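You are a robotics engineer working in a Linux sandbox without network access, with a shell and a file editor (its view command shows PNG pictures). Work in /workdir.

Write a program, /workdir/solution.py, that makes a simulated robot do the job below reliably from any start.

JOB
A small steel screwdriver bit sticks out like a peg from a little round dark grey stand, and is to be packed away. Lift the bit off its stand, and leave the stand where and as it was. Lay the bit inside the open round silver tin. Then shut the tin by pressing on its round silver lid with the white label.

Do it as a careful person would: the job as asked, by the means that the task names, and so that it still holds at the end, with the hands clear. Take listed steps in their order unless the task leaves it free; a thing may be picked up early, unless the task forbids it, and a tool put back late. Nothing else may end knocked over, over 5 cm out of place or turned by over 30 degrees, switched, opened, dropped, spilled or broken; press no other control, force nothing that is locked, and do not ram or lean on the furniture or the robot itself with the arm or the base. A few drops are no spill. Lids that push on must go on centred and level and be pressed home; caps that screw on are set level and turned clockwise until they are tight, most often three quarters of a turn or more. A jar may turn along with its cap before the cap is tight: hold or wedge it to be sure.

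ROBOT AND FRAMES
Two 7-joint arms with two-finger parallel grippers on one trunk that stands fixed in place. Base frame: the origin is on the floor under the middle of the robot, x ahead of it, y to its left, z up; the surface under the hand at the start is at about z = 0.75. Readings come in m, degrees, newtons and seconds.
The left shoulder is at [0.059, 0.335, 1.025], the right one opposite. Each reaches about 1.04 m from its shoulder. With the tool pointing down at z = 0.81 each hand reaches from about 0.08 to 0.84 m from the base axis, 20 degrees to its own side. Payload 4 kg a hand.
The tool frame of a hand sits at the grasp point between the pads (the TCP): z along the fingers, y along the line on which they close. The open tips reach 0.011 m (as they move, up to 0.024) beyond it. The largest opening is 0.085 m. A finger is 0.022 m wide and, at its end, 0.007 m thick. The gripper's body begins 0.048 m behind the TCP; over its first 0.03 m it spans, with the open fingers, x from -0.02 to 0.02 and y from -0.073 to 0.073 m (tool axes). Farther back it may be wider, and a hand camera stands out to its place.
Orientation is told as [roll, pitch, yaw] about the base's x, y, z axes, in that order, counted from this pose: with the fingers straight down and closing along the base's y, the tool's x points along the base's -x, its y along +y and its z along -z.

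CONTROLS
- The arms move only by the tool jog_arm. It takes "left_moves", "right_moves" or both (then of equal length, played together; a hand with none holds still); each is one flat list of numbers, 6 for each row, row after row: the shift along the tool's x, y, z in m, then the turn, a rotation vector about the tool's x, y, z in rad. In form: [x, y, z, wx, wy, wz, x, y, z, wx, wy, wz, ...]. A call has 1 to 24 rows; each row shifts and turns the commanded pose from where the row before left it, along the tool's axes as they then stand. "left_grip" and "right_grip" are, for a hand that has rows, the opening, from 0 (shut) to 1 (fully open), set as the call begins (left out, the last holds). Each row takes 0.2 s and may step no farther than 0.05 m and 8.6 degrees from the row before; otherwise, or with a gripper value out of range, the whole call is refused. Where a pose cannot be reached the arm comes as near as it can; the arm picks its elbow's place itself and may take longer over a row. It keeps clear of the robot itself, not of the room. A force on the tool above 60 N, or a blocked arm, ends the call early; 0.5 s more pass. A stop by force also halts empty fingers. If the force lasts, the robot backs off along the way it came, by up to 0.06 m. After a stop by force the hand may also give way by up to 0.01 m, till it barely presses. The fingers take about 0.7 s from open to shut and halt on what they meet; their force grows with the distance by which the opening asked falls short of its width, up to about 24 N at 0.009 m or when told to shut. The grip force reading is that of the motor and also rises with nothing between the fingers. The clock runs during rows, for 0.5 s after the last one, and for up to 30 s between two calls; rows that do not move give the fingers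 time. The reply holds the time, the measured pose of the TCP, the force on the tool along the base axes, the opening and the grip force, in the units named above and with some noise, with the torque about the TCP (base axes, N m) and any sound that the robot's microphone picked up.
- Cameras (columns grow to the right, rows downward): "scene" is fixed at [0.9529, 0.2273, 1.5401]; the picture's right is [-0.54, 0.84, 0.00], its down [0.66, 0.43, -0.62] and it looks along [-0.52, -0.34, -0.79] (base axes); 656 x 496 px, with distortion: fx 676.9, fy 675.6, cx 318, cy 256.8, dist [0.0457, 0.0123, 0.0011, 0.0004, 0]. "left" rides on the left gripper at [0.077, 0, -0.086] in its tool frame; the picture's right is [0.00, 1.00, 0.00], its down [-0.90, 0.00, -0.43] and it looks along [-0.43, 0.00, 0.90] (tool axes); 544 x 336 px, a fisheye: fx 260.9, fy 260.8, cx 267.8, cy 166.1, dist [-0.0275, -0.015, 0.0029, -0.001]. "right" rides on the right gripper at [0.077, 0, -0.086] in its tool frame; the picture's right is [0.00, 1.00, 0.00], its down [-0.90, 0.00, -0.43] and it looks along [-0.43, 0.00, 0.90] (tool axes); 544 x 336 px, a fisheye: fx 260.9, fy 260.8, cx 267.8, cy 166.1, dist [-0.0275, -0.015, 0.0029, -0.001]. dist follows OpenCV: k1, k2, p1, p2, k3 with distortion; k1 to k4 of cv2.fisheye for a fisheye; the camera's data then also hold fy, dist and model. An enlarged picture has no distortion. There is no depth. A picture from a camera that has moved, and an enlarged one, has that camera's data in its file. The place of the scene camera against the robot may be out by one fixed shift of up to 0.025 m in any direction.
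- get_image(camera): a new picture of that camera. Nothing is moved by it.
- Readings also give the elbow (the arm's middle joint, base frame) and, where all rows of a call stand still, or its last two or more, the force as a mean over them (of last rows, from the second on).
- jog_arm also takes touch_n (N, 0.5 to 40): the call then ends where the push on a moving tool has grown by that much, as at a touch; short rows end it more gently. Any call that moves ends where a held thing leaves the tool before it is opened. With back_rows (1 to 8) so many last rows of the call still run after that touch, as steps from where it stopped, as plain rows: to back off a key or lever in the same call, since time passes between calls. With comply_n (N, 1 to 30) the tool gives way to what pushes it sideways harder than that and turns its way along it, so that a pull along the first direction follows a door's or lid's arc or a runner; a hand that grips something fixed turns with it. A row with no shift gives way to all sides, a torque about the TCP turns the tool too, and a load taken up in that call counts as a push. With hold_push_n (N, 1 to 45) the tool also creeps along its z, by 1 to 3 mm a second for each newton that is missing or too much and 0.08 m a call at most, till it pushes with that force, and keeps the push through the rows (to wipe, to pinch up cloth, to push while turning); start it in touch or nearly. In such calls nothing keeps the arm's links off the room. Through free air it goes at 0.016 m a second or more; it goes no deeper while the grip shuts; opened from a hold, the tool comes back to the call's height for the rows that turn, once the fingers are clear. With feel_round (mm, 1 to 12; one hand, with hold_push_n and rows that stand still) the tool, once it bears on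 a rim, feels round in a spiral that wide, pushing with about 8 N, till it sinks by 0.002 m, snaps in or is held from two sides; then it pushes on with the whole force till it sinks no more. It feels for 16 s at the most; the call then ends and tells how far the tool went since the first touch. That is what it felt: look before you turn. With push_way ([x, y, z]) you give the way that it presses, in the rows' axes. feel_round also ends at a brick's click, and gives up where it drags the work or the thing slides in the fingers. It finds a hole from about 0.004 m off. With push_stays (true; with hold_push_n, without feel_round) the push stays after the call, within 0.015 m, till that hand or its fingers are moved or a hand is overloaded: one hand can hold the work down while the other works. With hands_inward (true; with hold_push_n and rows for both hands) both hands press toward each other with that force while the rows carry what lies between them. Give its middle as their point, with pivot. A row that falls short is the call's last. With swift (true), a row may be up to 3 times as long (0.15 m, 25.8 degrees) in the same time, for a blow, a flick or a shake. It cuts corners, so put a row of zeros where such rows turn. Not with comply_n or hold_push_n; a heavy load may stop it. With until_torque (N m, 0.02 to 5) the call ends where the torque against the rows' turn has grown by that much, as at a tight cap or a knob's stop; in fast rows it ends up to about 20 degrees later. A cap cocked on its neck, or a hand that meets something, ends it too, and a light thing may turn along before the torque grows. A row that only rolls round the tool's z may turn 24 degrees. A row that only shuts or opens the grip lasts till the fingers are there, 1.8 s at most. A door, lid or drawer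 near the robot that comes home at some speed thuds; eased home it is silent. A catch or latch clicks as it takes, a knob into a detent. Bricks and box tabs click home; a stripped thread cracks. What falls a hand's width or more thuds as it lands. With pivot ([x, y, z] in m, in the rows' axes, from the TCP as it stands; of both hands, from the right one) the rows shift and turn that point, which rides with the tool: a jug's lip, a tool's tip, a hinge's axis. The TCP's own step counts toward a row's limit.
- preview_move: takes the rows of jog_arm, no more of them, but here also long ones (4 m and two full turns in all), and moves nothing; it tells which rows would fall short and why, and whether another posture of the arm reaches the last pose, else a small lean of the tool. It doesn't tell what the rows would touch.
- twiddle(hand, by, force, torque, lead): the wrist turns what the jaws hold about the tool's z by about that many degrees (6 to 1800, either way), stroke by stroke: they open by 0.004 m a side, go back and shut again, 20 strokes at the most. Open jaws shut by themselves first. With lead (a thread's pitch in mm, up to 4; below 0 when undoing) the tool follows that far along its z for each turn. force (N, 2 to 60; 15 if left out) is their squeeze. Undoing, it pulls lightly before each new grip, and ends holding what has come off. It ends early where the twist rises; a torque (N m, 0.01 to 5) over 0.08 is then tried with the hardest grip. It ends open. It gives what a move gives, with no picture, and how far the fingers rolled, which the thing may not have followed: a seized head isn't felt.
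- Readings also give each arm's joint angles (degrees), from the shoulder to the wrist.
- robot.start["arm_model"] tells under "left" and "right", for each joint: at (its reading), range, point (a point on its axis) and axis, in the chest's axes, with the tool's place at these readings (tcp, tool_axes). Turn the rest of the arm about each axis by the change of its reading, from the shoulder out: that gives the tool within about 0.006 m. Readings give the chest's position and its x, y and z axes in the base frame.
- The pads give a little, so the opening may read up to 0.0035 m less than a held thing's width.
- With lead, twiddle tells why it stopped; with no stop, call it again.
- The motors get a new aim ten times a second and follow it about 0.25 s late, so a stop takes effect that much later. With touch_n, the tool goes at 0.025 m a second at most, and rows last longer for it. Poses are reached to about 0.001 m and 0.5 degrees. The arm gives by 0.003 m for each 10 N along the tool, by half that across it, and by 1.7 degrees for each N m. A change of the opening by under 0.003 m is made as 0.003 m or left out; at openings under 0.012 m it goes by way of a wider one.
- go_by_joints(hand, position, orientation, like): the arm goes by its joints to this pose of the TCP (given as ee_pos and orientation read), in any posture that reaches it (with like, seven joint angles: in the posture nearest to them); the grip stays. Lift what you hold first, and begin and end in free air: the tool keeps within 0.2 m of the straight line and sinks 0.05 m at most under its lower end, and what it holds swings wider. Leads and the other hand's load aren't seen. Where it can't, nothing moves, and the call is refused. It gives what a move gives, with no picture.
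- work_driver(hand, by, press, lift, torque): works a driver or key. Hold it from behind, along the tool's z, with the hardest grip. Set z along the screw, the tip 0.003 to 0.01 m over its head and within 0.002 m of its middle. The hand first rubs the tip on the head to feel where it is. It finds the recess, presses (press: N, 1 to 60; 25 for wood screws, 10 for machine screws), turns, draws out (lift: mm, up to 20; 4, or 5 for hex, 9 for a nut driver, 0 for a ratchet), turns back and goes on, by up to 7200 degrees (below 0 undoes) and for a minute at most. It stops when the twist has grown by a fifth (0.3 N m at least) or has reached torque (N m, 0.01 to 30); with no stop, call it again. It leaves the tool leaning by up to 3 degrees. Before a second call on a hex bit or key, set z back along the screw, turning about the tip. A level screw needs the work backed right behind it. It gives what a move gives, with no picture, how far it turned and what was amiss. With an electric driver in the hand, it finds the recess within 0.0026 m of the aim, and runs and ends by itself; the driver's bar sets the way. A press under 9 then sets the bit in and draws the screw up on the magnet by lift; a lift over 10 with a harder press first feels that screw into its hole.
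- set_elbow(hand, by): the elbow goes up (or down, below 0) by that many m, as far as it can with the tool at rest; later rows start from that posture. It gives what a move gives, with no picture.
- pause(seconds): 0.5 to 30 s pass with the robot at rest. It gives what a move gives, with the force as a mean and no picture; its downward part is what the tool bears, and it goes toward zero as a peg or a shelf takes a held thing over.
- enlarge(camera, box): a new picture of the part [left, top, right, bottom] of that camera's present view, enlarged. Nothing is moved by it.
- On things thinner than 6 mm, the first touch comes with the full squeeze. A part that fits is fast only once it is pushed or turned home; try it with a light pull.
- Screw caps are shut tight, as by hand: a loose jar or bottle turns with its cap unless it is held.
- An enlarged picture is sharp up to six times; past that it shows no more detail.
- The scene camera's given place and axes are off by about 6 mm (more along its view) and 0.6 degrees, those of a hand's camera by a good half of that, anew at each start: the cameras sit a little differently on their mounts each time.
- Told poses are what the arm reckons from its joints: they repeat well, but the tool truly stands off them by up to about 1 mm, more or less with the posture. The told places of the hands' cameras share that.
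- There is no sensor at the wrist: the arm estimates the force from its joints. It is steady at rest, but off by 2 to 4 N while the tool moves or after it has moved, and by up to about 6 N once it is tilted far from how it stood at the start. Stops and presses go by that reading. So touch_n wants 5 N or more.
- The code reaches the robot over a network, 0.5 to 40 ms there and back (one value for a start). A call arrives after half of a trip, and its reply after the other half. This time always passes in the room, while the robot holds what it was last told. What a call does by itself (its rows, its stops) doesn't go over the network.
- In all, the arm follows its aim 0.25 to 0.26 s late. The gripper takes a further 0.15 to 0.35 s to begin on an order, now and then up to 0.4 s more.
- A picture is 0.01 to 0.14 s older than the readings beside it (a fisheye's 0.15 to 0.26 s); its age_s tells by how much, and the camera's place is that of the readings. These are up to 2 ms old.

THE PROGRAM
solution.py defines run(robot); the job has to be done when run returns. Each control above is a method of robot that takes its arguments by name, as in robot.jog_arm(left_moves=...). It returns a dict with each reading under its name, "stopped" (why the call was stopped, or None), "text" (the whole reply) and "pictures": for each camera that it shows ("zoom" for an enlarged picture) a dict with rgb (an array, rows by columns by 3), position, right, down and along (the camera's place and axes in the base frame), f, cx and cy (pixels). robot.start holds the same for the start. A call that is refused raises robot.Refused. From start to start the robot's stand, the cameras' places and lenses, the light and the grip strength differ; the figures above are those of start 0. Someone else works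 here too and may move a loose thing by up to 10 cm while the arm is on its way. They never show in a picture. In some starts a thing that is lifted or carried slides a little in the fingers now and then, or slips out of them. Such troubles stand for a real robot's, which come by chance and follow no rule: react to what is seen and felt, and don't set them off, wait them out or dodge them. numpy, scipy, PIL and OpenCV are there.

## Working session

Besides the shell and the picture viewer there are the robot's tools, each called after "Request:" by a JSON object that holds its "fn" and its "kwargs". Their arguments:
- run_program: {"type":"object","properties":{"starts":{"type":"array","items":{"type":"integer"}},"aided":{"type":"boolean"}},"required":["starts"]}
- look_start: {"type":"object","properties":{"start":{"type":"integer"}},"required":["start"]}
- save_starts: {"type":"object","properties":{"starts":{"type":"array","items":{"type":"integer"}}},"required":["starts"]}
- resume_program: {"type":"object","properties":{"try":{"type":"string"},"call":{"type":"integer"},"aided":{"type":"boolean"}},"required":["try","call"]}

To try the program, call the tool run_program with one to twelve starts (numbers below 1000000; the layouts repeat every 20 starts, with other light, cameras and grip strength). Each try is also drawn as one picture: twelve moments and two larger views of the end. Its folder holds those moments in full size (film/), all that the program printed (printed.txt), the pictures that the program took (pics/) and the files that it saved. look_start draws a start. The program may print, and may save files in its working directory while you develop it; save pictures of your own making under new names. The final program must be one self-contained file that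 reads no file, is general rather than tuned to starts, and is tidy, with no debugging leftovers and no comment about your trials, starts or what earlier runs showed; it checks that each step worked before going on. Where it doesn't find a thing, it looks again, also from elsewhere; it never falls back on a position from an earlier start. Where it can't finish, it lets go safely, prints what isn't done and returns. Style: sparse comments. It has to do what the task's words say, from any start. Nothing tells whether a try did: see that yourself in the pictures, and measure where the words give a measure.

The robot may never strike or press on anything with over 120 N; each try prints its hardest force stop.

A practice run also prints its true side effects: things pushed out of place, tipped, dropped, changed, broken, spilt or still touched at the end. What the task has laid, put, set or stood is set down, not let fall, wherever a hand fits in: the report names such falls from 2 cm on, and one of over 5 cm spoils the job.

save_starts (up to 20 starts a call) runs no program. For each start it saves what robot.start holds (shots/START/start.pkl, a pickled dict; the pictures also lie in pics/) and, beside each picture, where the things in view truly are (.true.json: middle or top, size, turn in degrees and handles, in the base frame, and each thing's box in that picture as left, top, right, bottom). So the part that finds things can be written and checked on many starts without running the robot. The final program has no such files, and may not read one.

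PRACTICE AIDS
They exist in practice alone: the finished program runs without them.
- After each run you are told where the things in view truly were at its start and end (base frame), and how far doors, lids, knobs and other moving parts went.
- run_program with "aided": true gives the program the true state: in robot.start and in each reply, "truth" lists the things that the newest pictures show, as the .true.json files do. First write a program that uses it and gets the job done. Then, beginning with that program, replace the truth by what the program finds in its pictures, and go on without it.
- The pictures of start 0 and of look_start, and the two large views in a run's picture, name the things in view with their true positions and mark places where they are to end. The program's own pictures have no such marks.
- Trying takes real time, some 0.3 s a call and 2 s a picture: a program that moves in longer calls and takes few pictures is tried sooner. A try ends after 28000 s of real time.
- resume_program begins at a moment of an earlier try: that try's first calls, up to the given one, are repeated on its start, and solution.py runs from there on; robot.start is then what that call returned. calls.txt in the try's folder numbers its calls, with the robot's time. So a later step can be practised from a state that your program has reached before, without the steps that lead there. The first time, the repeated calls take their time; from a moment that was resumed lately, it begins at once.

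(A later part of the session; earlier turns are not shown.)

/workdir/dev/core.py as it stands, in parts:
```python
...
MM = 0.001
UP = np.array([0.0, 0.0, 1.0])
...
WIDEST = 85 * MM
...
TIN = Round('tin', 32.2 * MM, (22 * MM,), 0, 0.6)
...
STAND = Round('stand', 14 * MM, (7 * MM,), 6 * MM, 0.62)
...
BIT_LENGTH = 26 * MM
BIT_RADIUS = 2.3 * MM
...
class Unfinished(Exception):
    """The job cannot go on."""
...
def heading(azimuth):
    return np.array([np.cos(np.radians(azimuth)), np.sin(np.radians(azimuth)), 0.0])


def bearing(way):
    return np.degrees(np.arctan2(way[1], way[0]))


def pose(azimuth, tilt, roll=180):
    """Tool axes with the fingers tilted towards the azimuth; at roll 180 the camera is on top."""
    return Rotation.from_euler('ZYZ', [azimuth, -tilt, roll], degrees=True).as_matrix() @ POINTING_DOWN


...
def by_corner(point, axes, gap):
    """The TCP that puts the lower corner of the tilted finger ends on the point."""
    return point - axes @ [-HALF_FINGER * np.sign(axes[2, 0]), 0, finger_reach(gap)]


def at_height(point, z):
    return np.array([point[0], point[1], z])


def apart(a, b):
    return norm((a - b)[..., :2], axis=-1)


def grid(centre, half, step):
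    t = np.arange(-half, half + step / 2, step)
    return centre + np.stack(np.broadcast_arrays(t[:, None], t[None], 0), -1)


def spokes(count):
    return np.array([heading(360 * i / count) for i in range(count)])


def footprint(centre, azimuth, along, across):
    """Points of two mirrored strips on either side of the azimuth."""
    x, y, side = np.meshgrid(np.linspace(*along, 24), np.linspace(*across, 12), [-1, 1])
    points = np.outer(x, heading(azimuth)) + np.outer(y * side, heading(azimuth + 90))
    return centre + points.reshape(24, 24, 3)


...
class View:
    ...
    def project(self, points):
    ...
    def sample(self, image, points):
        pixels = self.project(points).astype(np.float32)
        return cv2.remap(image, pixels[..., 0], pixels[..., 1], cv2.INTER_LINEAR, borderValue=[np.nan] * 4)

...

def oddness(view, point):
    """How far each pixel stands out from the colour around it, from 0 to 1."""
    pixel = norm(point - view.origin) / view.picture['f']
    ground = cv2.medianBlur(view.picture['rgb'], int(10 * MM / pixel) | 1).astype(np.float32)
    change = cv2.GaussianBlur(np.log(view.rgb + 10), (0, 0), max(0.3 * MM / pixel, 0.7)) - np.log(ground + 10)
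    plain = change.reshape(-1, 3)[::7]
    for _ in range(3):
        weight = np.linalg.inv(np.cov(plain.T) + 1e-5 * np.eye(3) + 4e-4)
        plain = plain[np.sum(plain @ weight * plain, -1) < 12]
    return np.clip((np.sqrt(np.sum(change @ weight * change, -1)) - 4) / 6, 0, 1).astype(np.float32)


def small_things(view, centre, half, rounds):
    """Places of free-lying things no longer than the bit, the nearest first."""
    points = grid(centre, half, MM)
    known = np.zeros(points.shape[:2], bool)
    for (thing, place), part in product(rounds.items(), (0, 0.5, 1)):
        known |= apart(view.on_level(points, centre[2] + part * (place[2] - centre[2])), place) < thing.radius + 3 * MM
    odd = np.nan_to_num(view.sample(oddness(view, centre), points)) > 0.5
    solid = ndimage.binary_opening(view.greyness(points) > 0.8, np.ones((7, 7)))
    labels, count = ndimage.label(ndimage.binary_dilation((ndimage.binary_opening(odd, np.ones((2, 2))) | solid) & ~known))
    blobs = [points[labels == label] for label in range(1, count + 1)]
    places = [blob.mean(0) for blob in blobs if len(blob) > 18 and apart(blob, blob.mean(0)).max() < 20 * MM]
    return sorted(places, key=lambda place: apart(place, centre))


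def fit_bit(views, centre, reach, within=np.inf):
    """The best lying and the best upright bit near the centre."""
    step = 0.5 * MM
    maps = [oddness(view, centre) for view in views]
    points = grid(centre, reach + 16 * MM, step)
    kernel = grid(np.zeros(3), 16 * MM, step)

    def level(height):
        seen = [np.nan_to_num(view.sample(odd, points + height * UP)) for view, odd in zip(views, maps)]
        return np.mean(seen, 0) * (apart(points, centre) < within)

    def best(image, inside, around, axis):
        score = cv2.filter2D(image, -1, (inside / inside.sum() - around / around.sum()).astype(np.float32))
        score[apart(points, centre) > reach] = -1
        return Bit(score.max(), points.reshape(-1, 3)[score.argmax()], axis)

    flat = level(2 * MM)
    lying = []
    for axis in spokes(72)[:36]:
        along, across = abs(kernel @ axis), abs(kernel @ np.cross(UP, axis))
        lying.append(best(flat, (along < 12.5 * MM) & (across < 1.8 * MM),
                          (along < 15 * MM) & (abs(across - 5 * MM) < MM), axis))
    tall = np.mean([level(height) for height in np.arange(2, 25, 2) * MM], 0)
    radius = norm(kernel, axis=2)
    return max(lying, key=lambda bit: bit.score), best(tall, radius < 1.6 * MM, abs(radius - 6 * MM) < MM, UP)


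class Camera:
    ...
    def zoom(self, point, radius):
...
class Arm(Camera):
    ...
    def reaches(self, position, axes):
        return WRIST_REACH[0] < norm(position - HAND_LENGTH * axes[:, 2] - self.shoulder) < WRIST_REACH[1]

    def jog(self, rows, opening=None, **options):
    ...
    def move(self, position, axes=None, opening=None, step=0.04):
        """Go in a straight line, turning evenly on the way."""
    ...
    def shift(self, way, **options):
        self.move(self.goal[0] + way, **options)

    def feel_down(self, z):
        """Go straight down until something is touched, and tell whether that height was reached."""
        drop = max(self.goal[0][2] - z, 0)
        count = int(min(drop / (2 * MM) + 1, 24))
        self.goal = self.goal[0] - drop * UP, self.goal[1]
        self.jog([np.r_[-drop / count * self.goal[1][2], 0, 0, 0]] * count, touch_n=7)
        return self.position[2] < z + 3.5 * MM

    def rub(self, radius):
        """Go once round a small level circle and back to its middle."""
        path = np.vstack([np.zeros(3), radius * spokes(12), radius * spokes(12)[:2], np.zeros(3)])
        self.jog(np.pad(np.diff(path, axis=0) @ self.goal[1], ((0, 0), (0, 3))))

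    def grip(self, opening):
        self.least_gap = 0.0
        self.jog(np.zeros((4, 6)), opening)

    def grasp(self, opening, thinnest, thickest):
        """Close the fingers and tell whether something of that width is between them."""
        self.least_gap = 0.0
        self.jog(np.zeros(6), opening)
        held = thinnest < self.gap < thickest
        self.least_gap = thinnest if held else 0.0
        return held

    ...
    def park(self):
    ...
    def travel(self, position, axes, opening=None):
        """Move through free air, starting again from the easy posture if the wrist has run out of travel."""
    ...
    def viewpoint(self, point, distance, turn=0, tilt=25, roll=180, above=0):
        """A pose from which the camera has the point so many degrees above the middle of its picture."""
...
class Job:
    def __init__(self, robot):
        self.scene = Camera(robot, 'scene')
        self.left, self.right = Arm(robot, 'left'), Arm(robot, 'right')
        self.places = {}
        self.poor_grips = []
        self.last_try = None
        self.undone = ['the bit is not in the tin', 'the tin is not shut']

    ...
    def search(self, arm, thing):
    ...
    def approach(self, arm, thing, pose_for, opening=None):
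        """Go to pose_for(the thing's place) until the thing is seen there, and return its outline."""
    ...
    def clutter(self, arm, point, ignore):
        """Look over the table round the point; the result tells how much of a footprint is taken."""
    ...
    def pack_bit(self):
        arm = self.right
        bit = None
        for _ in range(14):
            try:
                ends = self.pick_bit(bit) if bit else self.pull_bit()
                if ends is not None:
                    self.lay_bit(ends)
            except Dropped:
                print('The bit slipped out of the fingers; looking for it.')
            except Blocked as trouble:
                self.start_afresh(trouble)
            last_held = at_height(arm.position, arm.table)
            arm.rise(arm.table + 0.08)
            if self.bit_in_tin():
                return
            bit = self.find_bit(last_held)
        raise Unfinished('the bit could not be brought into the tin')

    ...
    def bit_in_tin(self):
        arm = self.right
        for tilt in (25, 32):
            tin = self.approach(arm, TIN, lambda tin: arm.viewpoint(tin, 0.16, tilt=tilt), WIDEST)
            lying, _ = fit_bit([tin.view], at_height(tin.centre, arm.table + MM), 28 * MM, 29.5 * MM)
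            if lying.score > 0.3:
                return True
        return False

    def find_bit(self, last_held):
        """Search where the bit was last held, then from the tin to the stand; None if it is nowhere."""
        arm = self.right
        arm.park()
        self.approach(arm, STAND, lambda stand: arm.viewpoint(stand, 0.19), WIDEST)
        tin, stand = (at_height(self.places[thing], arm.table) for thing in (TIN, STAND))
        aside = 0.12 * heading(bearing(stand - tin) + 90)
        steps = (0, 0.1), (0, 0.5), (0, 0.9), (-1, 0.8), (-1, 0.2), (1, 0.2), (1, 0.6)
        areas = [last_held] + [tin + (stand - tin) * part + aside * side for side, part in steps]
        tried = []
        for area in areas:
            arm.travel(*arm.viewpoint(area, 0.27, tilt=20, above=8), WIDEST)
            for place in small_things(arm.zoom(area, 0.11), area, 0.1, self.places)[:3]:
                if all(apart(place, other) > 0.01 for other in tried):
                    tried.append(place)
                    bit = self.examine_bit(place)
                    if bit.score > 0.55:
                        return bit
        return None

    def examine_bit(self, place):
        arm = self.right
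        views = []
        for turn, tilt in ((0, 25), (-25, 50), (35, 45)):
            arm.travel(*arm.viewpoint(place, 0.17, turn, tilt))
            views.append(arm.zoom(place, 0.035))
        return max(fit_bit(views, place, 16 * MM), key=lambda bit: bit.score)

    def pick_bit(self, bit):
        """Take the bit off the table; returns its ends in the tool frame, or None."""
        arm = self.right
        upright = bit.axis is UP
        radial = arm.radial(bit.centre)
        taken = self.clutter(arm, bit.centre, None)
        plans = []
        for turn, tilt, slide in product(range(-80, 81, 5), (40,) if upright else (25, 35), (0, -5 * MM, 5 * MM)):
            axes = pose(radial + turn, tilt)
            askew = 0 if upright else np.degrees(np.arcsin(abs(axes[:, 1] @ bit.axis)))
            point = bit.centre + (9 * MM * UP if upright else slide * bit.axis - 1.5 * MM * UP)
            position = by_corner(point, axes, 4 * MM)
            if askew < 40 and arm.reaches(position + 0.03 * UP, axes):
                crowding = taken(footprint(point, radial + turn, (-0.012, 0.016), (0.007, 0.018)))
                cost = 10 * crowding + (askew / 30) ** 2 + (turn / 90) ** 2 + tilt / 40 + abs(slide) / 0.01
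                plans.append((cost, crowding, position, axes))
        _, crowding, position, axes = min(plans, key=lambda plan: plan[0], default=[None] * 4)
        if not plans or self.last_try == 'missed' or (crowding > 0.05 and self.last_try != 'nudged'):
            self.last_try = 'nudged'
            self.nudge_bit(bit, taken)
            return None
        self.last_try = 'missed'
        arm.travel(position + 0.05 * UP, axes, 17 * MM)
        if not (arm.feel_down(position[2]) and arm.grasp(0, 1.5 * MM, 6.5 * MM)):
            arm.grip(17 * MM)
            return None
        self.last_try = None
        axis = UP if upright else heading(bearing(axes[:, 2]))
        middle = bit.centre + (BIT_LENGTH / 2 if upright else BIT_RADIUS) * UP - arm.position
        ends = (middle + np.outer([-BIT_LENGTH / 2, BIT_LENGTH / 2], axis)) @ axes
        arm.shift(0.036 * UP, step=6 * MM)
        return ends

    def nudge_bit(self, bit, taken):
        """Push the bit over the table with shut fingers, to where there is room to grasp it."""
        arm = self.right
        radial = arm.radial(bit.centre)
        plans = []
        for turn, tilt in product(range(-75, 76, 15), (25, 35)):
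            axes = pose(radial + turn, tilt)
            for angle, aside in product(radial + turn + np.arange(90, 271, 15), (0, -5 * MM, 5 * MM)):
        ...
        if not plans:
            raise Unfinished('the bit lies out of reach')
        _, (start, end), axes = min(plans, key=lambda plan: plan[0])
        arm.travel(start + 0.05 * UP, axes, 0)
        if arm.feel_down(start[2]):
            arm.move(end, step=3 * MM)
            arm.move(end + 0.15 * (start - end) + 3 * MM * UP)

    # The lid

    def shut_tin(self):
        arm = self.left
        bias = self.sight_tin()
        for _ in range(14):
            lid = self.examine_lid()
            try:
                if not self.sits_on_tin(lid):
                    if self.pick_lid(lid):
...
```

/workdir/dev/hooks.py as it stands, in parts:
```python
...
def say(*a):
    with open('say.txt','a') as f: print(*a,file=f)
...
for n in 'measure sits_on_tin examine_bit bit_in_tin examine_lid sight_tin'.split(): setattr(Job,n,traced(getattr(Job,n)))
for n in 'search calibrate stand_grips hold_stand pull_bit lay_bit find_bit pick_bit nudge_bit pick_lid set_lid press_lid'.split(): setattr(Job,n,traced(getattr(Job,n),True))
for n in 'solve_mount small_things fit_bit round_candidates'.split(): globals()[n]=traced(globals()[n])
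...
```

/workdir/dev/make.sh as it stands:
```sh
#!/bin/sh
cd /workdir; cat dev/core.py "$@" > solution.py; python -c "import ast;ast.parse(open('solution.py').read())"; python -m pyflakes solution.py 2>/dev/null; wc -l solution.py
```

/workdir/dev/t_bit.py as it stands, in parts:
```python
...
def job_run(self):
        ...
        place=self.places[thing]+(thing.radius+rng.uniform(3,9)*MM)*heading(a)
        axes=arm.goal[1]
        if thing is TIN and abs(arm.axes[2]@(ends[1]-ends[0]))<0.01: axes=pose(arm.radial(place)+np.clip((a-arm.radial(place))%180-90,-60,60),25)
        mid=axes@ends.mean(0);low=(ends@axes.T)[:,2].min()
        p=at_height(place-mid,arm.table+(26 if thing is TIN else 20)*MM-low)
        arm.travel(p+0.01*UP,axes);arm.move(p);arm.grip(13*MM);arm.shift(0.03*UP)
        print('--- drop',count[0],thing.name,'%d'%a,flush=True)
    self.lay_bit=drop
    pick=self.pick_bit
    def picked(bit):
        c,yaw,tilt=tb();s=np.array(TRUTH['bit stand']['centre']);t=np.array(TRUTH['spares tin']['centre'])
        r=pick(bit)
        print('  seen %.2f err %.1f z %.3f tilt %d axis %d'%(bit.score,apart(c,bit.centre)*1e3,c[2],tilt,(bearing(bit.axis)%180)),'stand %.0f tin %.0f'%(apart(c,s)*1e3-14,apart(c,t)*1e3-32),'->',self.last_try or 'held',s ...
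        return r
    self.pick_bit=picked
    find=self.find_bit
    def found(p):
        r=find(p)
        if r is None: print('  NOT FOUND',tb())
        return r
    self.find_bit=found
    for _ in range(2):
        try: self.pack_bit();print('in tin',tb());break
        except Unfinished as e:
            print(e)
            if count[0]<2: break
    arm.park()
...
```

```bash
cd /workdir && grep -A8 "^> nudge_bit" runs/030_start0/say.txt | grep -v "^--" | cut -c1-260 | head -60; echo; grep -A6 "^> nudge_bit" runs/030_start39/say.txt | grep -v "^--" | cut -c1-260 | sed -n 22,60p; cat runs/030_start39/printed.txt | head -12
```

```text
> nudge_bit . Bit(0.62 [ 0.6117 -0.0004  0.7517] [0. 0. 1.]) .
  #195 jog r 172.6 [0.6176, 0.009, 0.8288] [0.0, 24.7, -133.7] F [-1.4, 2.7, -0.1] gap 0.0 q [54, 53, 49, 89, 109, -47, -111] 
  #196 jog r 177.9 [0.6174, 0.0087, 0.7786] [0.0, 24.7, -133.8] F [-1.2, 2.0, 0.7] gap 0.0 q [53, 57, 44, 90, 103, -42, -105] 
  #198 jog r 180.8 [0.61, -0.0255, 0.7789] [-0.1, 24.8, -133.8] F [-1.6, 3.9, 0.1] gap 0.0 q [50, 55, 43, 95, 100, -42, -98] 
  #200 jog r 181.6 [0.6108, -0.0201, 0.7826] [0.0, 24.7, -133.7] F [-0.3, 2.7, -1.7] gap 0.0 q [51, 54, 44, 94, 102, -42, -99] 
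< nudge_bit . Bit(0.62 [ 0.6117 -0.0004  0.7517] [0. 0. 1.]) . = None 1.0s pic 58
< pick_bit . Bit(0.62 [ 0.6117 -0.0004  0.7517] [0. 0. 1.]) = None 1.0s pic 58
  #202 jog r 182.7 [0.6108, -0.0195, 0.8317] [0.0, 25.0, -133.7] F [1.0, 3.3, -0.5] gap 0.0 q [52, 50, 47, 93, 108, -45, -106] 
  #204 jog r 183.6 [0.553, 0.0008, 0.8229] [0.2, 25.2, -145.8] F [-0.1, 3.2, -0.2] gap 0.0706 q [65, 48, 51, 104, 104, -36, -118] 
> nudge_bit . Bit(0.67 [ 0.601  -0.0119  0.7517] [0.87 0.5  0.  ]) .
  #292 jog r 266.1 [0.6236, -0.0036, 0.829] [-0.1, 25.1, -164.3] F [-0.9, 2.9, -0.7] gap 0.0 q [67, 60, 64, 90, 108, -46, -147] 
  #293 jog r 271.4 [0.6234, -0.0034, 0.7782] [-0.1, 25.1, -164.3] F [-1.8, 1.8, 0.5] gap 0.0 q [66, 64, 60, 91, 102, -41, -143] 
  #295 jog r 274.3 [0.5932, -0.0218, 0.7791] [-0.2, 25.1, -164.3] F [0.5, 4.2, 2.5] gap 0.0 q [67, 60, 58, 99, 99, -38, -136] 
  #297 jog r 275.8 [0.5966, -0.0194, 0.7815] [-0.1, 25.0, -164.3] F [-1.0, 2.4, -0.1] gap 0.0 q [68, 61, 60, 98, 100, -40, -137] 
< nudge_bit . Bit(0.67 [ 0.601  -0.0119  0.7517] [0.87 0.5  0.  ]) . = None 0.9s pic 76
< pick_bit . Bit(0.67 [ 0.601  -0.0119  0.7517] [0.87 0.5  0.  ]) = None 0.9s pic 76
  #299 jog r 277.1 [0.5968, -0.019, 0.8321] [-0.1, 25.1, -164.3] F [-1.8, 2.9, -1.2] gap 0.0 q [69, 57, 64, 97, 107, -44, -143] 
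  #301 jog r 278.4 [0.556, -0.0021, 0.8236] [0.3, 25.1, -146.2] F [-0.8, 3.4, 0.0] gap 0.085 q [68, 51, 57, 103, 101, -41, -116] 
> nudge_bit . Bit(0.64 [ 0.5927 -0.0155  0.7517] [0.82 0.57 0.  ]) .
  #385 jog r 356.9 [0.6149, -0.0074, 0.8286] [0.1, 25.1, -149.0] F [-0.1, 2.9, 2.0] gap 0.0 q [62, 55, 57, 93, 105, -45, -124] 
  #386 jog r 363.0 [0.6152, -0.0068, 0.7793] [0.1, 25.1, -149.0] F [-0.6, 2.0, 0.4] gap 0.0 q [60, 59, 54, 94, 98, -41, -118] 
  #388 jog r 365.9 [0.5864, -0.0253, 0.7788] [0.1, 25.1, -149.0] F [0.0, 4.0, 0.0] gap 0.0 q [61, 56, 52, 102, 94, -39, -111] 
  #390 jog r 366.6 [0.5902, -0.0226, 0.7817] [0.1, 25.0, -149.0] F [-1.8, 2.5, 0.2] gap 0.0 q [61, 56, 52, 100, 96, -39, -113] 
< nudge_bit . Bit(0.64 [ 0.5927 -0.0155  0.7517] [0.82 0.57 0.  ]) . = None 0.9s pic 93
< pick_bit . Bit(0.64 [ 0.5927 -0.0155  0.7517] [0.82 0.57 0.  ]) = None 1.0s pic 93
  #392 jog r 367.8 [0.5899, -0.0227, 0.8313] [0.1, 25.0, -149.0] F [-0.5, 2.4, -0.6] gap 0.0 q [64, 52, 57, 99, 104, -43, -120] 
  #394 jog r 369.2 [0.5513, 0.0032, 0.8227] [0.1, 25.1, -145.6] F [-1.5, 2.7, 0.4] gap 0.085 q [68, 51, 55, 104, 101, -40, -116] 
> nudge_bit . Bit(0.68 [ 0.591  -0.0163  0.7517] [0.82 0.57 0.  ]) .
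  #474 jog r 446.3 [0.6145, -0.0084, 0.8291] [-0.2, 25.1, -149.1] F [-1.6, 2.0, 1.1] gap 0.0 q [62, 55, 57, 93, 105, -45, -124] 
  #475 jog r 451.6 [0.6143, -0.0084, 0.7789] [-0.2, 25.1, -149.1] F [0.1, 3.7, 0.3] gap 0.0 q [60, 59, 54, 94, 97, -42, -118] 
  #477 jog r 454.5 [0.5849, -0.026, 0.7786] [-0.2, 25.1, -149.1] F [-0.6, 2.9, 0.0] gap 0.0 q [61, 56, 52, 102, 94, -39, -110] 
  #479 jog r 455.3 [0.5895, -0.0231, 0.7818] [-0.2, 25.0, -149.1] F [-0.9, 1.9, -0.8] gap 0.0 q [61, 56, 53, 101, 95, -40, -112] 
< nudge_bit . Bit(0.68 [ 0.591  -0.0163  0.7517] [0.82 0.57 0.  ]) . = None 0.9s pic 109
< pick_bit . Bit(0.68 [ 0.591  -0.0163  0.7517] [0.82 0.57 0.  ]) = None 0.9s pic 109
  #481 jog r 457.1 [0.5888, -0.0229, 0.8313] [-0.2, 25.1, -149.1] F [-0.9, 4.3, -0.4] gap 0.0 q [63, 52, 57, 100, 104, -43, -120] 
  #483 jog r 458.6 [0.5513, 0.004, 0.8223] [0.3, 25.1, -145.3] F [-1.5, 3.6, 0.3] gap 0.085 q [68, 51, 56, 104, 101, -40, -116] 
> nudge_bit . Bit(0.68 [ 0.5915 -0.0153  0.7517] [0.87 0.5  0.  ]) .
  #563 jog r 537.1 [0.6137, -0.007, 0.83] [-0.1, 25.0, -148.8] F [0.0, 2.1, -0.1] gap 0.0 q [62, 55, 57, 93, 105, -45, -124] 
  #564 jog r 542.4 [0.614, -0.0077, 0.779] [-0.1, 25.0, -148.8] F [-1.0, 3.4, 1.0] gap 0.0 q [60, 59, 53, 94, 98, -42, -118] 
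  #566 jog r 545.4 [0.5846, -0.0252, 0.7793] [-0.1, 25.0, -148.8] F [-0.5, 4.3, -0.4] gap 0.0 q [61, 56, 52, 102, 94, -39, -111] 
  #568 jog r 546.1 [0.5883, -0.0227, 0.7817] [-0.2, 24.9, -148.8] F [-0.5, 3.7, -0.1] gap 0.0 q [61, 56, 52, 101, 95, -40, -112] 
< nudge_bit . Bit(0.68 [ 0.5915 -0.0153  0.7517] [0.87 0.5  0.  ]) . = None 0.9s pic 125
< pick_bit . Bit(0.68 [ 0.5915 -0.0153  0.7517] [0.87 0.5  0.  ]) = None 0.9s pic 125
  #570 jog r 548.0 [0.5891, -0.0231, 0.8304] [-0.1, 25.0, -148.8] F [0.0, 3.5, 0.8] gap 0.0 q [63, 52, 56, 99, 104, -42, -119] 
  #572 jog r 549.4 [0.5509, 0.0045, 0.8219] [-0.1, 25.0, -145.4] F [-1.3, 4.0, 0.5] gap 0.0846 q [68, 51, 55, 103, 101, -40, -116] 
> nudge_bit . Bit(0.72 [ 0.5908 -0.0155  0.7517] [0.87 0.5  0.  ]) .
  #652 jog r 630.5 [0.6139, -0.0074, 0.8292] [0.0, 25.0, -148.9] F [-1.7, 3.4, 0.5] gap 0.0 q [62, 55, 57, 93, 105, -45, -124] 
  #653 jog r 636.0 [0.6142, -0.0079, 0.7786] [0.0, 25.0, -149.0] F [-1.9, 2.5, 0.5] gap 0.0 q [60, 59, 54, 94, 98, -42, -118] 
  #655 jog r 638.9 [0.5848, -0.0251, 0.7785] [-0.1, 25.0, -149.0] F [0.3, 3.7, 1.5] gap 0.0 q [61, 56, 52, 102, 94, -39, -111] 
  #657 jog r 639.6 [0.5887, -0.0223, 0.7815] [-0.1, 25.0, -149.0] F [0.6, 2.5, 1.6] gap 0.0 q [61, 56, 53, 101, 95, -40, -112] 
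< nudge_bit . Bit(0.72 [ 0.5908 -0.0155  0.7517] [0.87 0.5  0.  ]) . = None 0.9s pic 141
< pick_bit . Bit(0.72 [ 0.5908 -0.0155  0.7517] [0.87 0.5  0.  ]) = None 0.9s pic 141
  #659 jog r 640.8 [0.5884, -0.0227, 0.8313] [0.0, 25.0, -148.9] F [-0.8, 2.8, -0.6] gap 0.0 q [64, 52, 58, 100, 103, -43, -119] 
  #661 jog r 642.2 [0.5514, 0.006, 0.8228] [0.0, 25.1, -145.4] F [-0.6, 3.6, 0.4] gap 0.0846 q [68, 51, 56, 103, 101, -40, -116] 
> nudge_bit . Bit(0.73 [ 0.5878 -0.0158  0.7517] [0.87 0.5  0.  ]) .
  #741 jog r 720.9 [0.6102, -0.0081, 0.8285] [-0.2, 24.9, -148.8] F [-0.4, 2.6, 0.5] gap 0.0 q [62, 55, 57, 94, 105, -45, -123] 
  #742 jog r 726.4 [0.6101, -0.0078, 0.7778] [-0.2, 24.9, -148.8] F [1.1, 2.9, 0.9] gap 0.0 q [60, 58, 52, 95, 98, -41, -117] 
  #744 jog r 729.5 [0.5805, -0.0259, 0.7777] [-0.2, 24.9, -148.8] F [1.0, 3.1, 0.5] gap 0.0 q [61, 56, 52, 102, 94, -39, -110] 
  #746 jog r 730.2 [0.5852, -0.023, 0.7812] [-0.2, 24.9, -148.8] F [-1.4, 3.3, 0.5] gap 0.0 q [61, 56, 52, 101, 95, -40, -112] 
< nudge_bit . Bit(0.73 [ 0.5878 -0.0158  0.7517] [0.87 0.5  0.  ]) . = None 1.0s pic 157

> nudge_bit . Bit(0.96 [0.6039 0.0187 0.7495] [0.97 0.26 0.  ]) .
  #465 jog r 453.5 [0.6253, 0.0288, 0.8275] [-0.1, 24.8, -177.2] F [-0.9, -3.0, -0.9] gap 0.0 q [72, 67, 72, 82, 113, -52, -173] 
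  #466 jog r 458.8 [0.6252, 0.0285, 0.7764] [-0.1, 24.8, -177.1] F [-0.9, -2.9, 1.9] gap 0.0 q [71, 70, 68, 83, 109, -48, -170] 
  #468 jog r 461.7 [0.5951, 0.0094, 0.7766] [-0.2, 24.8, -177.1] F [-0.5, -2.8, 0.1] gap 0.0 q [74, 68, 67, 92, 106, -44, -164] 
  #470 jog r 462.4 [0.5996, 0.012, 0.7801] [-0.1, 24.7, -177.0] F [-0.6, -3.0, -0.6] gap 0.0 q [73, 68, 67, 90, 107, -45, -166] 
< nudge_bit . Bit(0.96 [0.6039 0.0187 0.7495] [0.97 0.26 0.  ]) . = None 0.9s pic 107
< pick_bit . Bit(0.96 [0.6039 0.0187 0.7495] [0.97 0.26 0.  ]) = None 0.9s pic 107
> nudge_bit . Bit(0.92 [ 0.8242 -0.0828  0.7495] [1. 0. 0.]) .
  #558 jog r 549.2 [0.8446, -0.0709, 0.8268] [-0.3, 25.1, -161.8] F [-0.8, -2.7, 1.6] gap 0.0 q [32, 73, 56, 37, 119, -61, -161] 
  #559 jog r 554.5 [0.8444, -0.0713, 0.7763] [-0.2, 25.1, -161.8] F [-0.7, -2.0, 1.6] gap 0.0 q [32, 76, 54, 40, 117, -56, -158] 
  #561 jog r 557.4 [0.8114, -0.0809, 0.7764] [-0.3, 25.1, -161.8] F [-0.4, -2.1, 1.2] gap 0.0 q [36, 72, 53, 54, 115, -51, -150] 
  #563 jog r 558.9 [0.8168, -0.0796, 0.7802] [-0.2, 25.1, -161.8] F [-0.7, -2.9, 1.5] gap 0.0 q [36, 72, 53, 52, 116, -52, -151] 
< nudge_bit . Bit(0.92 [ 0.8242 -0.0828  0.7495] [1. 0. 0.]) . = None 0.5s pic 123
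< pick_bit . Bit(0.92 [ 0.8242 -0.0828  0.7495] [1. 0. 0.]) = None 0.5s pic 123
> nudge_bit . Bit(0.86 [ 0.8177 -0.0886  0.7495] [0.98 0.17 0.  ]) .
  #651 jog r 649.7 [0.8347, -0.0732, 0.8263] [0.2, 25.1, -132.1] F [-1.7, -2.5, 1.1] gap 0.0 q [25, 75, 58, 32, 105, -71, -126] 
  #652 jog r 655.0 [0.8345, -0.0733, 0.7763] [0.2, 25.1, -132.1] F [-1.8, -3.1, 2.1] gap 0.0 q [26, 78, 57, 35, 104, -67, -124] 
  #654 jog r 657.9 [0.8042, -0.0926, 0.7764] [0.2, 25.1, -132.1] F [-1.1, -1.9, 0.6] gap 0.0 q [30, 74, 55, 50, 102, -64, -113] 
  #656 jog r 658.6 [0.8081, -0.0899, 0.7783] [0.2, 25.0, -132.1] F [-2.0, -2.6, 0.0] gap 0.0 q [29, 74, 56, 48, 102, -65, -115] 
< nudge_bit . Bit(0.86 [ 0.8177 -0.0886  0.7495] [0.98 0.17 0.  ]) . = None 0.5s pic 139
< pick_bit . Bit(0.86 [ 0.8177 -0.0886  0.7495] [0.98 0.17 0.  ]) = None 0.6s pic 139
> nudge_bit . Bit(0.86 [ 0.8165 -0.0954  0.7495] [0.91 0.42 0.  ]) .
  #740 jog r 742.8 [0.8284, -0.0755, 0.8271] [0.0, 24.9, -132.6] F [-1.2, -2.5, -0.1] gap 0.0 q [25, 73, 52, 36, 110, -69, -126] 
  #741 jog r 748.1 [0.828, -0.0751, 0.7768] [0.0, 25.0, -132.5] F [-0.9, -2.6, 1.5] gap 0.0 q [26, 76, 51, 38, 108, -64, -123] 
  #743 jog r 751.2 [0.805, -0.1008, 0.7766] [0.0, 24.9, -132.6] F [-0.8, -2.5, 0.4] gap 0.0 q [28, 72, 50, 50, 107, -62, -114] 
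  #745 jog r 751.9 [0.8088, -0.0967, 0.7792] [0.1, 24.9, -132.5] F [0.1, -2.0, 2.0] gap 0.0 q [28, 73, 50, 48, 108, -63, -115] 
< nudge_bit . Bit(0.86 [ 0.8165 -0.0954  0.7495] [0.91 0.42 0.  ]) . = None 0.6s pic 155
< pick_bit . Bit(0.86 [ 0.8165 -0.0954  0.7495] [0.91 0.42 0.  ]) = None 0.6s pic 155
> nudge_bit . Bit(0.80 [ 0.8174 -0.101   0.7495] [0.82 0.57 0.  ]) .
  #913 jog r 916.7 [0.8212, -0.0833, 0.8263] [-0.2, 35.0, -117.9] F [-2.6, -2.8, 0.2] gap 0.0 q [20, 71, 43, 43, 102, -68, -98] 
  #914 jog r 922.0 [0.8209, -0.0828, 0.7757] [-0.3, 35.0, -118.0] F [-1.9, -2.7, 1.0] gap 0.0 q [20, 75, 42, 44, 100, -65, -95] 
  #916 jog r 924.9 [0.8044, -0.1145, 0.7763] [-0.2, 35.0, -118.0] F [-1.8, -2.8, 1.2] gap 0.0 q [19, 72, 41, 52, 100, -65, -88] 
  #918 jog r 925.6 [0.8064, -0.1101, 0.7791] [-0.3, 34.9, -118.0] F [-1.9, -2.8, 1.3] gap 0.0 q [20, 72, 41, 51, 100, -65, -89] 
< nudge_bit . Bit(0.80 [ 0.8174 -0.101   0.7495] [0.82 0.57 0.  ]) . = None 0.5s pic 182
< pick_bit . Bit(0.80 [ 0.8174 -0.101   0.7495] [0.82 0.57 0.  ]) = None 0.6s pic 182
> nudge_bit . Bit(0.74 [ 0.8194 -0.1067  0.7495] [0.57 0.82 0.  ]) .
  #1002 jog r 1011.6 [0.8184, -0.0827, 0.8277] [-0.2, 24.9, -118.4] F [-2.2, -2.6, 1.2] gap 0.0 q [20, 74, 49, 29, 110, -76, -114] 
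  #1003 jog r 1016.9 [0.8192, -0.0828, 0.777] [-0.2, 24.9, -118.5] F [-1.3, -2.5, 1.8] gap 0.0 q [21, 78, 48, 31, 109, -71, -111] 
  #1005 jog r 1019.8 [0.8109, -0.1175, 0.7764] [-0.2, 24.9, -118.5] F [-0.9, -3.1, 0.9] gap 0.0 q [20, 75, 48, 39, 108, -71, -104] 
--- drop 1 tin -71
  seen 0.61 err 0.5 z 0.763 tilt 0 axis 0 stand 212 tin 8 -> nudged [ 0.827 -0.1  ] -90.0 [0.63 0.07]
  seen 0.62 err 0.5 z 0.763 tilt 0 axis 0 stand 212 tin 8 -> missed [ 0.827 -0.1  ] -90.0 [0.63 0.07]
  seen 0.76 err 0.7 z 0.763 tilt 0 axis 0 stand 212 tin 10 -> nudged [ 0.827 -0.1  ] -90.0 [0.628 0.072]
  seen 0.95 err 1.8 z 0.752 tilt 90 axis 25 stand 226 tin 23 -> missed [ 0.827 -0.1  ] -90.0 [0.626 0.074]
  seen 0.95 err 2.8 z 0.752 tilt 90 axis 25 stand 226 tin 25 -> nudged [ 0.827 -0.1  ] -90.0 [0.627 0.075]
The bit slipped out of the fingers; looking for it.
  seen 0.96 err 1.2 z 0.752 tilt 90 axis 14 stand 239 tin 30 -> nudged [ 0.827 -0.1  ] -90.0 [0.627 0.075]
  seen 0.95 err 1.8 z 0.752 tilt 90 axis 14 stand 256 tin 40 -> held [ 0.827 -0.1  ] -90.0 [0.627 0.075]
The bit slipped out of the fingers; looking for it.
  seen 0.92 err 1.2 z 0.752 tilt 90 axis 0 stand 3 tin 220 -> nudged [ 0.827 -0.1  ] -88.0 [0.627 0.075]
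  seen 0.84 err 1.4 z 0.752 tilt 90 axis 10 stand 4 tin 218 -> missed [ 0.826 -0.104] -88.0 [0.627 0.075]
```

```bash
cd /workdir && python - <<'E'
import re,glob
for f in sorted(glob.glob('runs/030_*/say.txt')):
    L=open(f).read().split('\n');print(f,[l[-60:] for l in L if 'solve_mount' in l][-1:])
    for i,l in enumerate(L):
        if l.startswith('> pick_bit'):
            j=i+1;blk=[]
            while not L[j].startswith(('< pick_bit','> find','< meas')) and j<len(L)-1: blk.append(L[j]);j+=1
            if any('nudge' in b for b in blk): continue
            rows=[b for b in blk if ' jog ' in b and 'gap 0.08' not in b]
            out=[]
            for b in rows[1:4]:
                m=re.search(r'\[([^\]]*)\] \[([^\]]*)\] F \[([^\]]*)\] gap (\S+) q \[[^\]]*\](.*)',b)
                out.append('z%s F%s g%s %s'%(m[1].split()[-1],m[3].split()[-1],m[4],m[5].strip()[:18]))
            print(l[13:50],m[2].split()[1],' | '.join(out))
E
```

```text
runs/030_start0/say.txt [', [0.5791 0.02   0.7737], 0.0001756877191111318] 0.0s pic 46']
Bit(0.56 [ 0.5908 -0.0104  0.7517] [0 24.9, z0.7852 F1.3 g0.0175 stopped in row 24  | z0.7853 F1.0 g0.0175 
Bit(0.62 [ 0.5926 -0.0157  0.7517] [0 25.3, z0.7973 F0.9 g0.0164 stopped in row 18  | z0.7973 F1.0 g0.0164 
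Bit(0.62 [ 0.5907 -0.0162  0.7517] [0 24.9, z0.796 F2.3 g0.0168 stopped in row 18  | z0.796 F2.4 g0.0168 
Bit(0.67 [ 0.591  -0.0159  0.7517] [0 25.0, z0.7968 F1.4 g0.0175 stopped in row 18  | z0.7967 F1.0 g0.0175 
Bit(0.70 [ 0.5903 -0.016   0.7517] [0 24.9, z0.796 F1.0 g0.0168 stopped in row 18  | z0.7959 F0.8 g0.0168 
Bit(0.73 [ 0.5876 -0.0161  0.7517] [0 24.9, z0.7942 F0.8 g0.0172 stopped in row 20  | z0.7941 F0.8 g0.0172 
runs/030_start1/say.txt [', [0.6797 0.0197 0.7713], 0.0001236497000231416] 0.0s pic 49']
Bit(0.64 [0.7358 0.0757 0.7493] [1. 0 25.2, z0.7937 F0.1 g0.0173 stopped in row 20  | z0.7937 F0.6 g0.0177 
Bit(0.63 [0.7204 0.0715 0.7493] [-1.  25.0, z0.794 F1.2 g0.0167 stopped in row 20  | z0.7937 F2.0 g0.0167 
Bit(0.86 [0.6232 0.0864 0.7493] [-1.  25.0, z0.7823 F1.3 g0.0173 stopped in row 24  | z0.7822 F-0.1 g0.0173 
Bit(0.55 [ 0.6903 -0.0174  0.7493] [0 40.0, z0.7848 F1.0 g0.0173  | z0.7846 F0.6 g0.0044  | z0.8214 F0.5 g0.0044 
Bit(0.93 [ 0.6694 -0.022   0.7493] [1 25.3, z0.7917 F1.3 g0.0167 stopped in row 20  | z0.7916 F1.1 g0.0167 
Bit(0.96 [ 0.6444 -0.0275  0.7493] [1 24.9, z0.7767 F1.9 g0.0167  | z0.7773 F2.5 g0.0041  | z0.8108 F-1.3 g0.0041 
Bit(0.93 [0.7472 0.005  0.7493] [0.42 25.1, z0.7767 F3.0 g0.0163  | z0.7763 F3.0 g0.0  | z0.7767 F0.0 g0.0167 
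Bit(0.93 [ 0.7641 -0.0705  0.7493] [0 24.8, z0.7767 F2.2 g0.0167  | z0.7765 F2.2 g0.0044  | z0.8109 F-1.5 g0.0041 
Bit(0.87 [ 0.848  -0.136   0.7493] [0 25.0, z0.7777 F3.1 g0.0167  | z0.7764 F2.7 g0.0027  | z0.8107 F-1.2 g0.0027 
runs/030_start39/say.txt [' [0.6304 0.0704 0.7715], 0.00010758279191731444] 0.0s pic 47']
Bit(0.62 [0.6441 0.0335 0.7495] [0. 0 40.3, z0.7888 F4.8 g0.0171  | z0.7883 F4.7 g0.0175 
Bit(0.95 [0.6206 0.0199 0.7495] [0.91 24.9, z0.7862 F0.4 g0.0171 stopped in row 22  | z0.7862 F0.5 g0.0171 
Bit(0.96 [0.6053 0.0183 0.7495] [0.91 25.1, z0.7766 F4.1 g0.0168  | z0.7764 F4.1 g0.0046  | z0.7906 F0.4 g0.0 stopped in row 4 (
Bit(0.95 [0.5857 0.0174 0.7495] [0.97 25.2, z0.7765 F4.3 g0.0171  | z0.7764 F5.4 g0.0046  | z0.8113 F0.8 g0.0046 
Bit(0.84 [ 0.8174 -0.0886  0.7495] [0 25.0, z0.7877 F1.6 g0.0171 stopped in row 21  | z0.7874 F0.6 g0.0171 
Bit(0.84 [ 0.8169 -0.0951  0.7495] [0 25.2, z0.7884 F1.9 g0.0168 stopped in row 22  | z0.788 F1.1 g0.0168 
Bit(0.82 [ 0.8174 -0.101   0.7495] [0 24.9, z0.7883 F2.0 g0.0171 stopped in row 22  | z0.7877 F-1.1 g0.0171 
Bit(0.77 [ 0.8194 -0.1066  0.7495] [0 25.2, z0.7882 F1.8 g0.0171 stopped in row 22  | z0.7883 F1.2 g0.0171 
Bit(0.71 [ 0.8221 -0.1112  0.7495] [0 25.0, z0.789 F1.7 g0.0171 stopped in row 22  | z0.7886 F2.6 g0.0171 
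Bit(0.71 [ 0.8251 -0.1136  0.7495] [0 25.1, z0.7885 F1.9 g0.0168 stopped in row 22  | z0.7884 F1.4 g0.0168 
Bit(0.76 [ 0.8284 -0.1181  0.7495] [0 25.1, z0.7862 F3.0 g0.0168 stopped in row 24  | z0.7857 F2.0 g0.0164 
Bit(0.79 [ 0.8326 -0.1222  0.7495] [0 35.2, z0.7804 F7.3 g0.0168  | z0.7804 F7.3 g0.0168 
Bit(0.63 [ 0.8337 -0.1162  0.7495] [- 35.4, z0.7775 F4.3 g0.0168  | z0.7784 F6.1 g0.0  | z0.7786 F-0.1 g0.0168 
runs/030_start41/say.txt [', [0.6816 0.0206 0.7723], 0.0001512097120195318] 0.0s pic 48']
Bit(0.86 [ 0.6868 -0.0341  0.7503] [0 25.0, z0.7771 F4.3 g0.0173  | z0.777 F4.0 g0.0043  | z0.8117 F-1.4 g0.004 
Bit(0.81 [ 0.8412 -0.1446  0.7503] [0 25.1, z0.7776 F6.4 g0.0173  | z0.7774 F5.6 g0.004  | z0.811 F-1.9 g0.004 
Bit(0.86 [ 0.8404 -0.1447  0.7503] [0 25.2, z0.7775 F3.7 g0.0167  | z0.7775 F3.9 g0.0043  | z0.812 F-1.4 g0.004 
Bit(0.64 [ 0.8565 -0.1583  0.7503] [- 25.2, z0.7884 F3.3 g0.0173 stopped in row 22  | z0.7884 F2.7 g0.0167 
Bit(0.88 [ 0.8329 -0.1469  0.7503] [- 25.1, z0.7781 F4.3 g0.0164  | z0.7782 F3.5 g0.004  | z0.8121 F-0.4 g0.004 
```

```bash
cd /workdir && python - <<'E'
s=open('dev/core.py').read()

a=s.index("def oddness(");b=s.index("    points = grid(centre, reach + 16 * MM, step)")
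s=s[:a]+'''def oddness(view, point, rounds):
    """How far each pixel stands out from the colour around it, from 0 to 1; 0 on the round things."""
    pixel = norm(point - view.origin) / view.picture['f']
    ground = cv2.medianBlur(view.picture['rgb'], int(10 * MM / pixel) | 1).astype(np.float32)
    change = cv2.GaussianBlur(np.log(view.rgb + 10), (0, 0), max(0.3 * MM / pixel, 0.7)) - np.log(ground + 10)
    plain = change.reshape(-1, 3)[::7]
    for _ in range(3):
        weight = np.linalg.inv(np.cov(plain.T) + 1e-5 * np.eye(3) + 4e-4)
        plain = plain[np.sum(plain @ weight * plain, -1) < 12]
    odd = np.clip((np.sqrt(np.sum(change @ weight * change, -1)) - 4) / 6, 0, 1).astype(np.float32)
    for thing, place in rounds.items():
        rim = (thing.radius + MM) * spokes(48)
        outline = view.project(np.vstack([place + rim, at_height(place, point[2]) + rim]))
        cv2.fillConvexPoly(odd, cv2.convexHull(np.clip(outline, -5000, 5000).astype(np.int32)), 0)
    return odd


def new_things(before, after, centre, half, rounds):
    """Places where something no longer than the bit has appeared between two views."""
    points = grid(centre, half, MM / 2)
    old = np.nan_to_num(before.sample(oddness(before, centre, {}), points), nan=1) > 0.2
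    new = np.nan_to_num(after.sample(oddness(after, centre, rounds), points)) > 0.4
    new = ndimage.binary_opening(new & ~ndimage.binary_dilation(old, iterations=2), np.ones((2, 2)))
    labels, count = ndimage.label(ndimage.binary_dilation(new, iterations=4))
    blobs = sorted((points[new & (labels == label)] for label in range(1, count + 1)), key=len, reverse=True)
    return [blob.mean(0) for blob in blobs if len(blob) > 30 and apart(blob, blob.mean(0)).max() < 22 * MM]


def fit_bit(views, centre, reach, rounds, within=np.inf):
    """The best lying and the best upright bit near the centre."""
    step = 0.5 * MM
    maps = [oddness(view, centre, rounds) for view in views]
'''+s[b:]
s=s.replace("28 * MM, 29.5 * MM)","28 * MM, {}, 29.5 * MM)")
s=s.replace("fit_bit(views, place, 16 * MM)","fit_bit(views, place, 16 * MM, self.places)")

a=s.index("    def feel_down(");b=s.index("    def rub(")
s=s[:a]+'''    def feel_down(self, z):
        """Go straight down to that height or until something is touched; returns how much is left."""
        drop = max(self.goal[0][2] - z, 0)
        count = int(min(drop / (2 * MM) + 1, 24))
        self.goal = self.goal[0] - drop * UP, self.goal[1]
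        self.jog([np.r_[-drop / count * self.goal[1][2], 0, 0, 0]] * count, touch_n=6)
        return self.position[2] - z

'''+s[b:]
s=s.replace("        self.last_try = None\n        self.undone","        self.crowding_allowed = 0.03\n        self.undone")
s=s.replace('''        bit = None
        for _ in range(14):''','''        overviews = self.survey()
        bit = None
        for _ in range(14):''')
s=s.replace("self.find_bit(last_held)","self.find_bit(overviews, last_held)")

a=s.index("    def find_bit(");b=s.index("    def examine_bit(")
s=s[:a]+'''    def survey(self):
        """Views of the table from the tin to the stand, by which a fallen bit is told from other things."""
        arm = self.right
        overviews = []
        for place in np.linspace(self.places[TIN], self.places[STAND], 3):
            area = at_height(place, arm.table)
            arm.travel(*arm.viewpoint(area, 0.27, tilt=20, above=8), WIDEST)
            overviews.append((area, arm.zoom(area, 0.14)))
        return overviews

    def find_bit(self, overviews, last_held):
        """Look for the bit on the table, beginning where it was last held; None if it is not there."""
        arm = self.right
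        arm.park()
        self.approach(arm, STAND, lambda stand: arm.viewpoint(stand, 0.19), WIDEST)
        for area, before in sorted(overviews, key=lambda overview: apart(overview[0], last_held)):
            arm.travel(*arm.viewpoint(area, 0.27, tilt=20, above=8))
            for place in new_things(before, arm.zoom(area, 0.14), area, 0.15, self.places)[:3]:
                bit = self.examine_bit(place)
                if bit.score > 0.45:
                    return bit
        return None

'''+s[b:]

a=s.index("    def pick_bit(self");b=s.index("    # The lid\n")
s=s[:a]+'''    def pick_bit(self, bit):
        """Take the bit off the table; returns its ends in the tool frame, or None."""
        arm = self.right
        upright = bit.axis is UP
        radial = arm.radial(bit.centre)
        taken = self.clutter(arm, bit.centre, None)
        plans = [(np.inf, np.inf, None, None)]
        for turn, tilt, slide in product(range(-80, 81, 5), (40,) if upright else (25, 35), (0, -5 * MM, 5 * MM)):
            axes = pose(radial + turn, tilt)
            askew = 0 if upright else np.degrees(np.arcsin(abs(axes[:, 1] @ bit.axis)))
            point = bit.centre + (13 * MM * UP if upright else slide * bit.axis)
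            position = by_corner(point, axes, 4 * MM)
            if askew < 30 and arm.reaches(position + 0.03 * UP, axes):
                crowding = taken(footprint(point, radial + turn, (-0.012, 0.021), (0.008, 0.018)))
                cost = 20 * crowding + (askew / 20) ** 2 + (turn / 90) ** 2 + tilt / 30 + abs(slide) / 0.01
                plans.append((cost, crowding, position, axes))
        _, crowding, position, axes = min(plans, key=lambda plan: plan[0])
        if crowding >= self.crowding_allowed:
            self.crowding_allowed = 4 * self.crowding_allowed + 0.03
            self.nudge_bit(bit, taken)
            return None
        arm.travel(position + 0.04 * UP, axes, 17 * MM)
        if not self.come_down(position):
            self.crowding_allowed = 0
            return None
        if not arm.grasp(0, 1.5 * MM, 6.5 * MM):
            arm.grip(17 * MM)
            return None
        self.crowding_allowed = 0.03
        axis = UP if upright else heading(bearing(axes[:, 2]))
        middle = bit.centre + (BIT_LENGTH / 2 if upright else BIT_RADIUS) * UP - arm.position
        ends = (middle + np.outer([-BIT_LENGTH / 2, BIT_LENGTH / 2], axis)) @ axes
        arm.shift(0.036 * UP, step=6 * MM)
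        return ends

    def come_down(self, position):
        """Feel for the table a little past the position; False if the fingers land on something higher."""
        arm = self.right
        if arm.feel_down(position[2] - 4 * MM) > 7.5 * MM:
            return False
        arm.move(at_height(position, arm.position[2]))
        return True

    def nudge_bit(self, bit, taken):
        """Push the bit over the table with shut fingers, to where there is room to grasp it."""
        arm = self.right
        radial = arm.radial(bit.centre)
        plans = []
        for turn, tilt in product(range(-75, 76, 15), (25, 35)):
            azimuth = radial + turn
            axes = pose(azimuth, tilt)
            for swing, aside, run_up in product(range(-90, 91, 10), (0, -2 * MM, 2 * MM), (12 * MM, 22 * MM)):
                way = -heading(azimuth + swing)
                rear = bit.centre - abs(way @ bit.axis) * BIT_LENGTH / 2 * way + aside * np.cross(UP, way)
                path = rear - 2 * MM * heading(azimuth) + np.outer(np.linspace(-run_up, 32 * MM, 5), way)
                start, end = by_corner(path[[0, -1]], axes, 0)
                if arm.reaches(start + 0.03 * UP, axes) and arm.reaches(end, axes):
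                    swept = [taken(footprint(point, azimuth, (-0.01, 0.021), (0, 0.01))) for point in path]
                    room = taken(footprint(bit.centre + 35 * MM * way, azimuth + swing, (-0.022, 0.022), (0, 0.022)))
                    cost = 10 * swept[0] + sum(swept) + 2 * room + abs(swing) / 900 + tilt / 500 + abs(aside) + run_up
                    plans.append((cost, start, end, axes))
        if not plans:
            raise Unfinished('the bit lies out of reach')
        _, start, end, axes = min(plans, key=lambda plan: plan[0])
        arm.travel(start + 0.04 * UP, axes, 0)
        if self.come_down(start):
            arm.shift(end - start + 0.5 * MM * UP, step=3 * MM)
            arm.shift(0.1 * (start - end) + 3 * MM * UP)

'''+s[b:]
open('dev/core.py','w').write(s)
s=open('dev/hooks.py').read()
s=s.replace("small_things","new_things").replace("pick_bit nudge_bit","pick_bit nudge_bit come_down")
open('dev/hooks.py','w').write(s)
s=open('dev/t_bit.py').read()
s=s.replace("def found(p):\n        r=find(p)","def found(o,p):\n        r=find(o,p)")
s=s.replace("        r=pick(bit)\n","        did.clear();r=pick(bit)\n").replace("self.last_try or 'held'","did,'held' if r is not None else '-'")
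s=s.replace("    pick=self.pick_bit\n","""    pick=self.pick_bit;did=[];nb=self.nudge_bit;cd=self.come_down
    self.nudge_bit=lambda *a:(did.append('nudge'),nb(*a))[1]
    def cdown(p):
        r=cd(p);did.append('%s %.1f'%(r,(arm.position[2]-p[2])*1e3));return r
    self.come_down=cdown
""")
s=s.replace("    for _ in range(2):\n","    ov=self.survey();self.survey=lambda:ov\n    for _ in range(1):\n")
open('dev/t_bit.py','w').write(s)
E
dev/make.sh dev/hooks.py dev/t_bit.py; sed -i 's/^DROPS=4/DROPS=3/' solution.py dev/t_bit.py
```

```text
1161 solution.py
```

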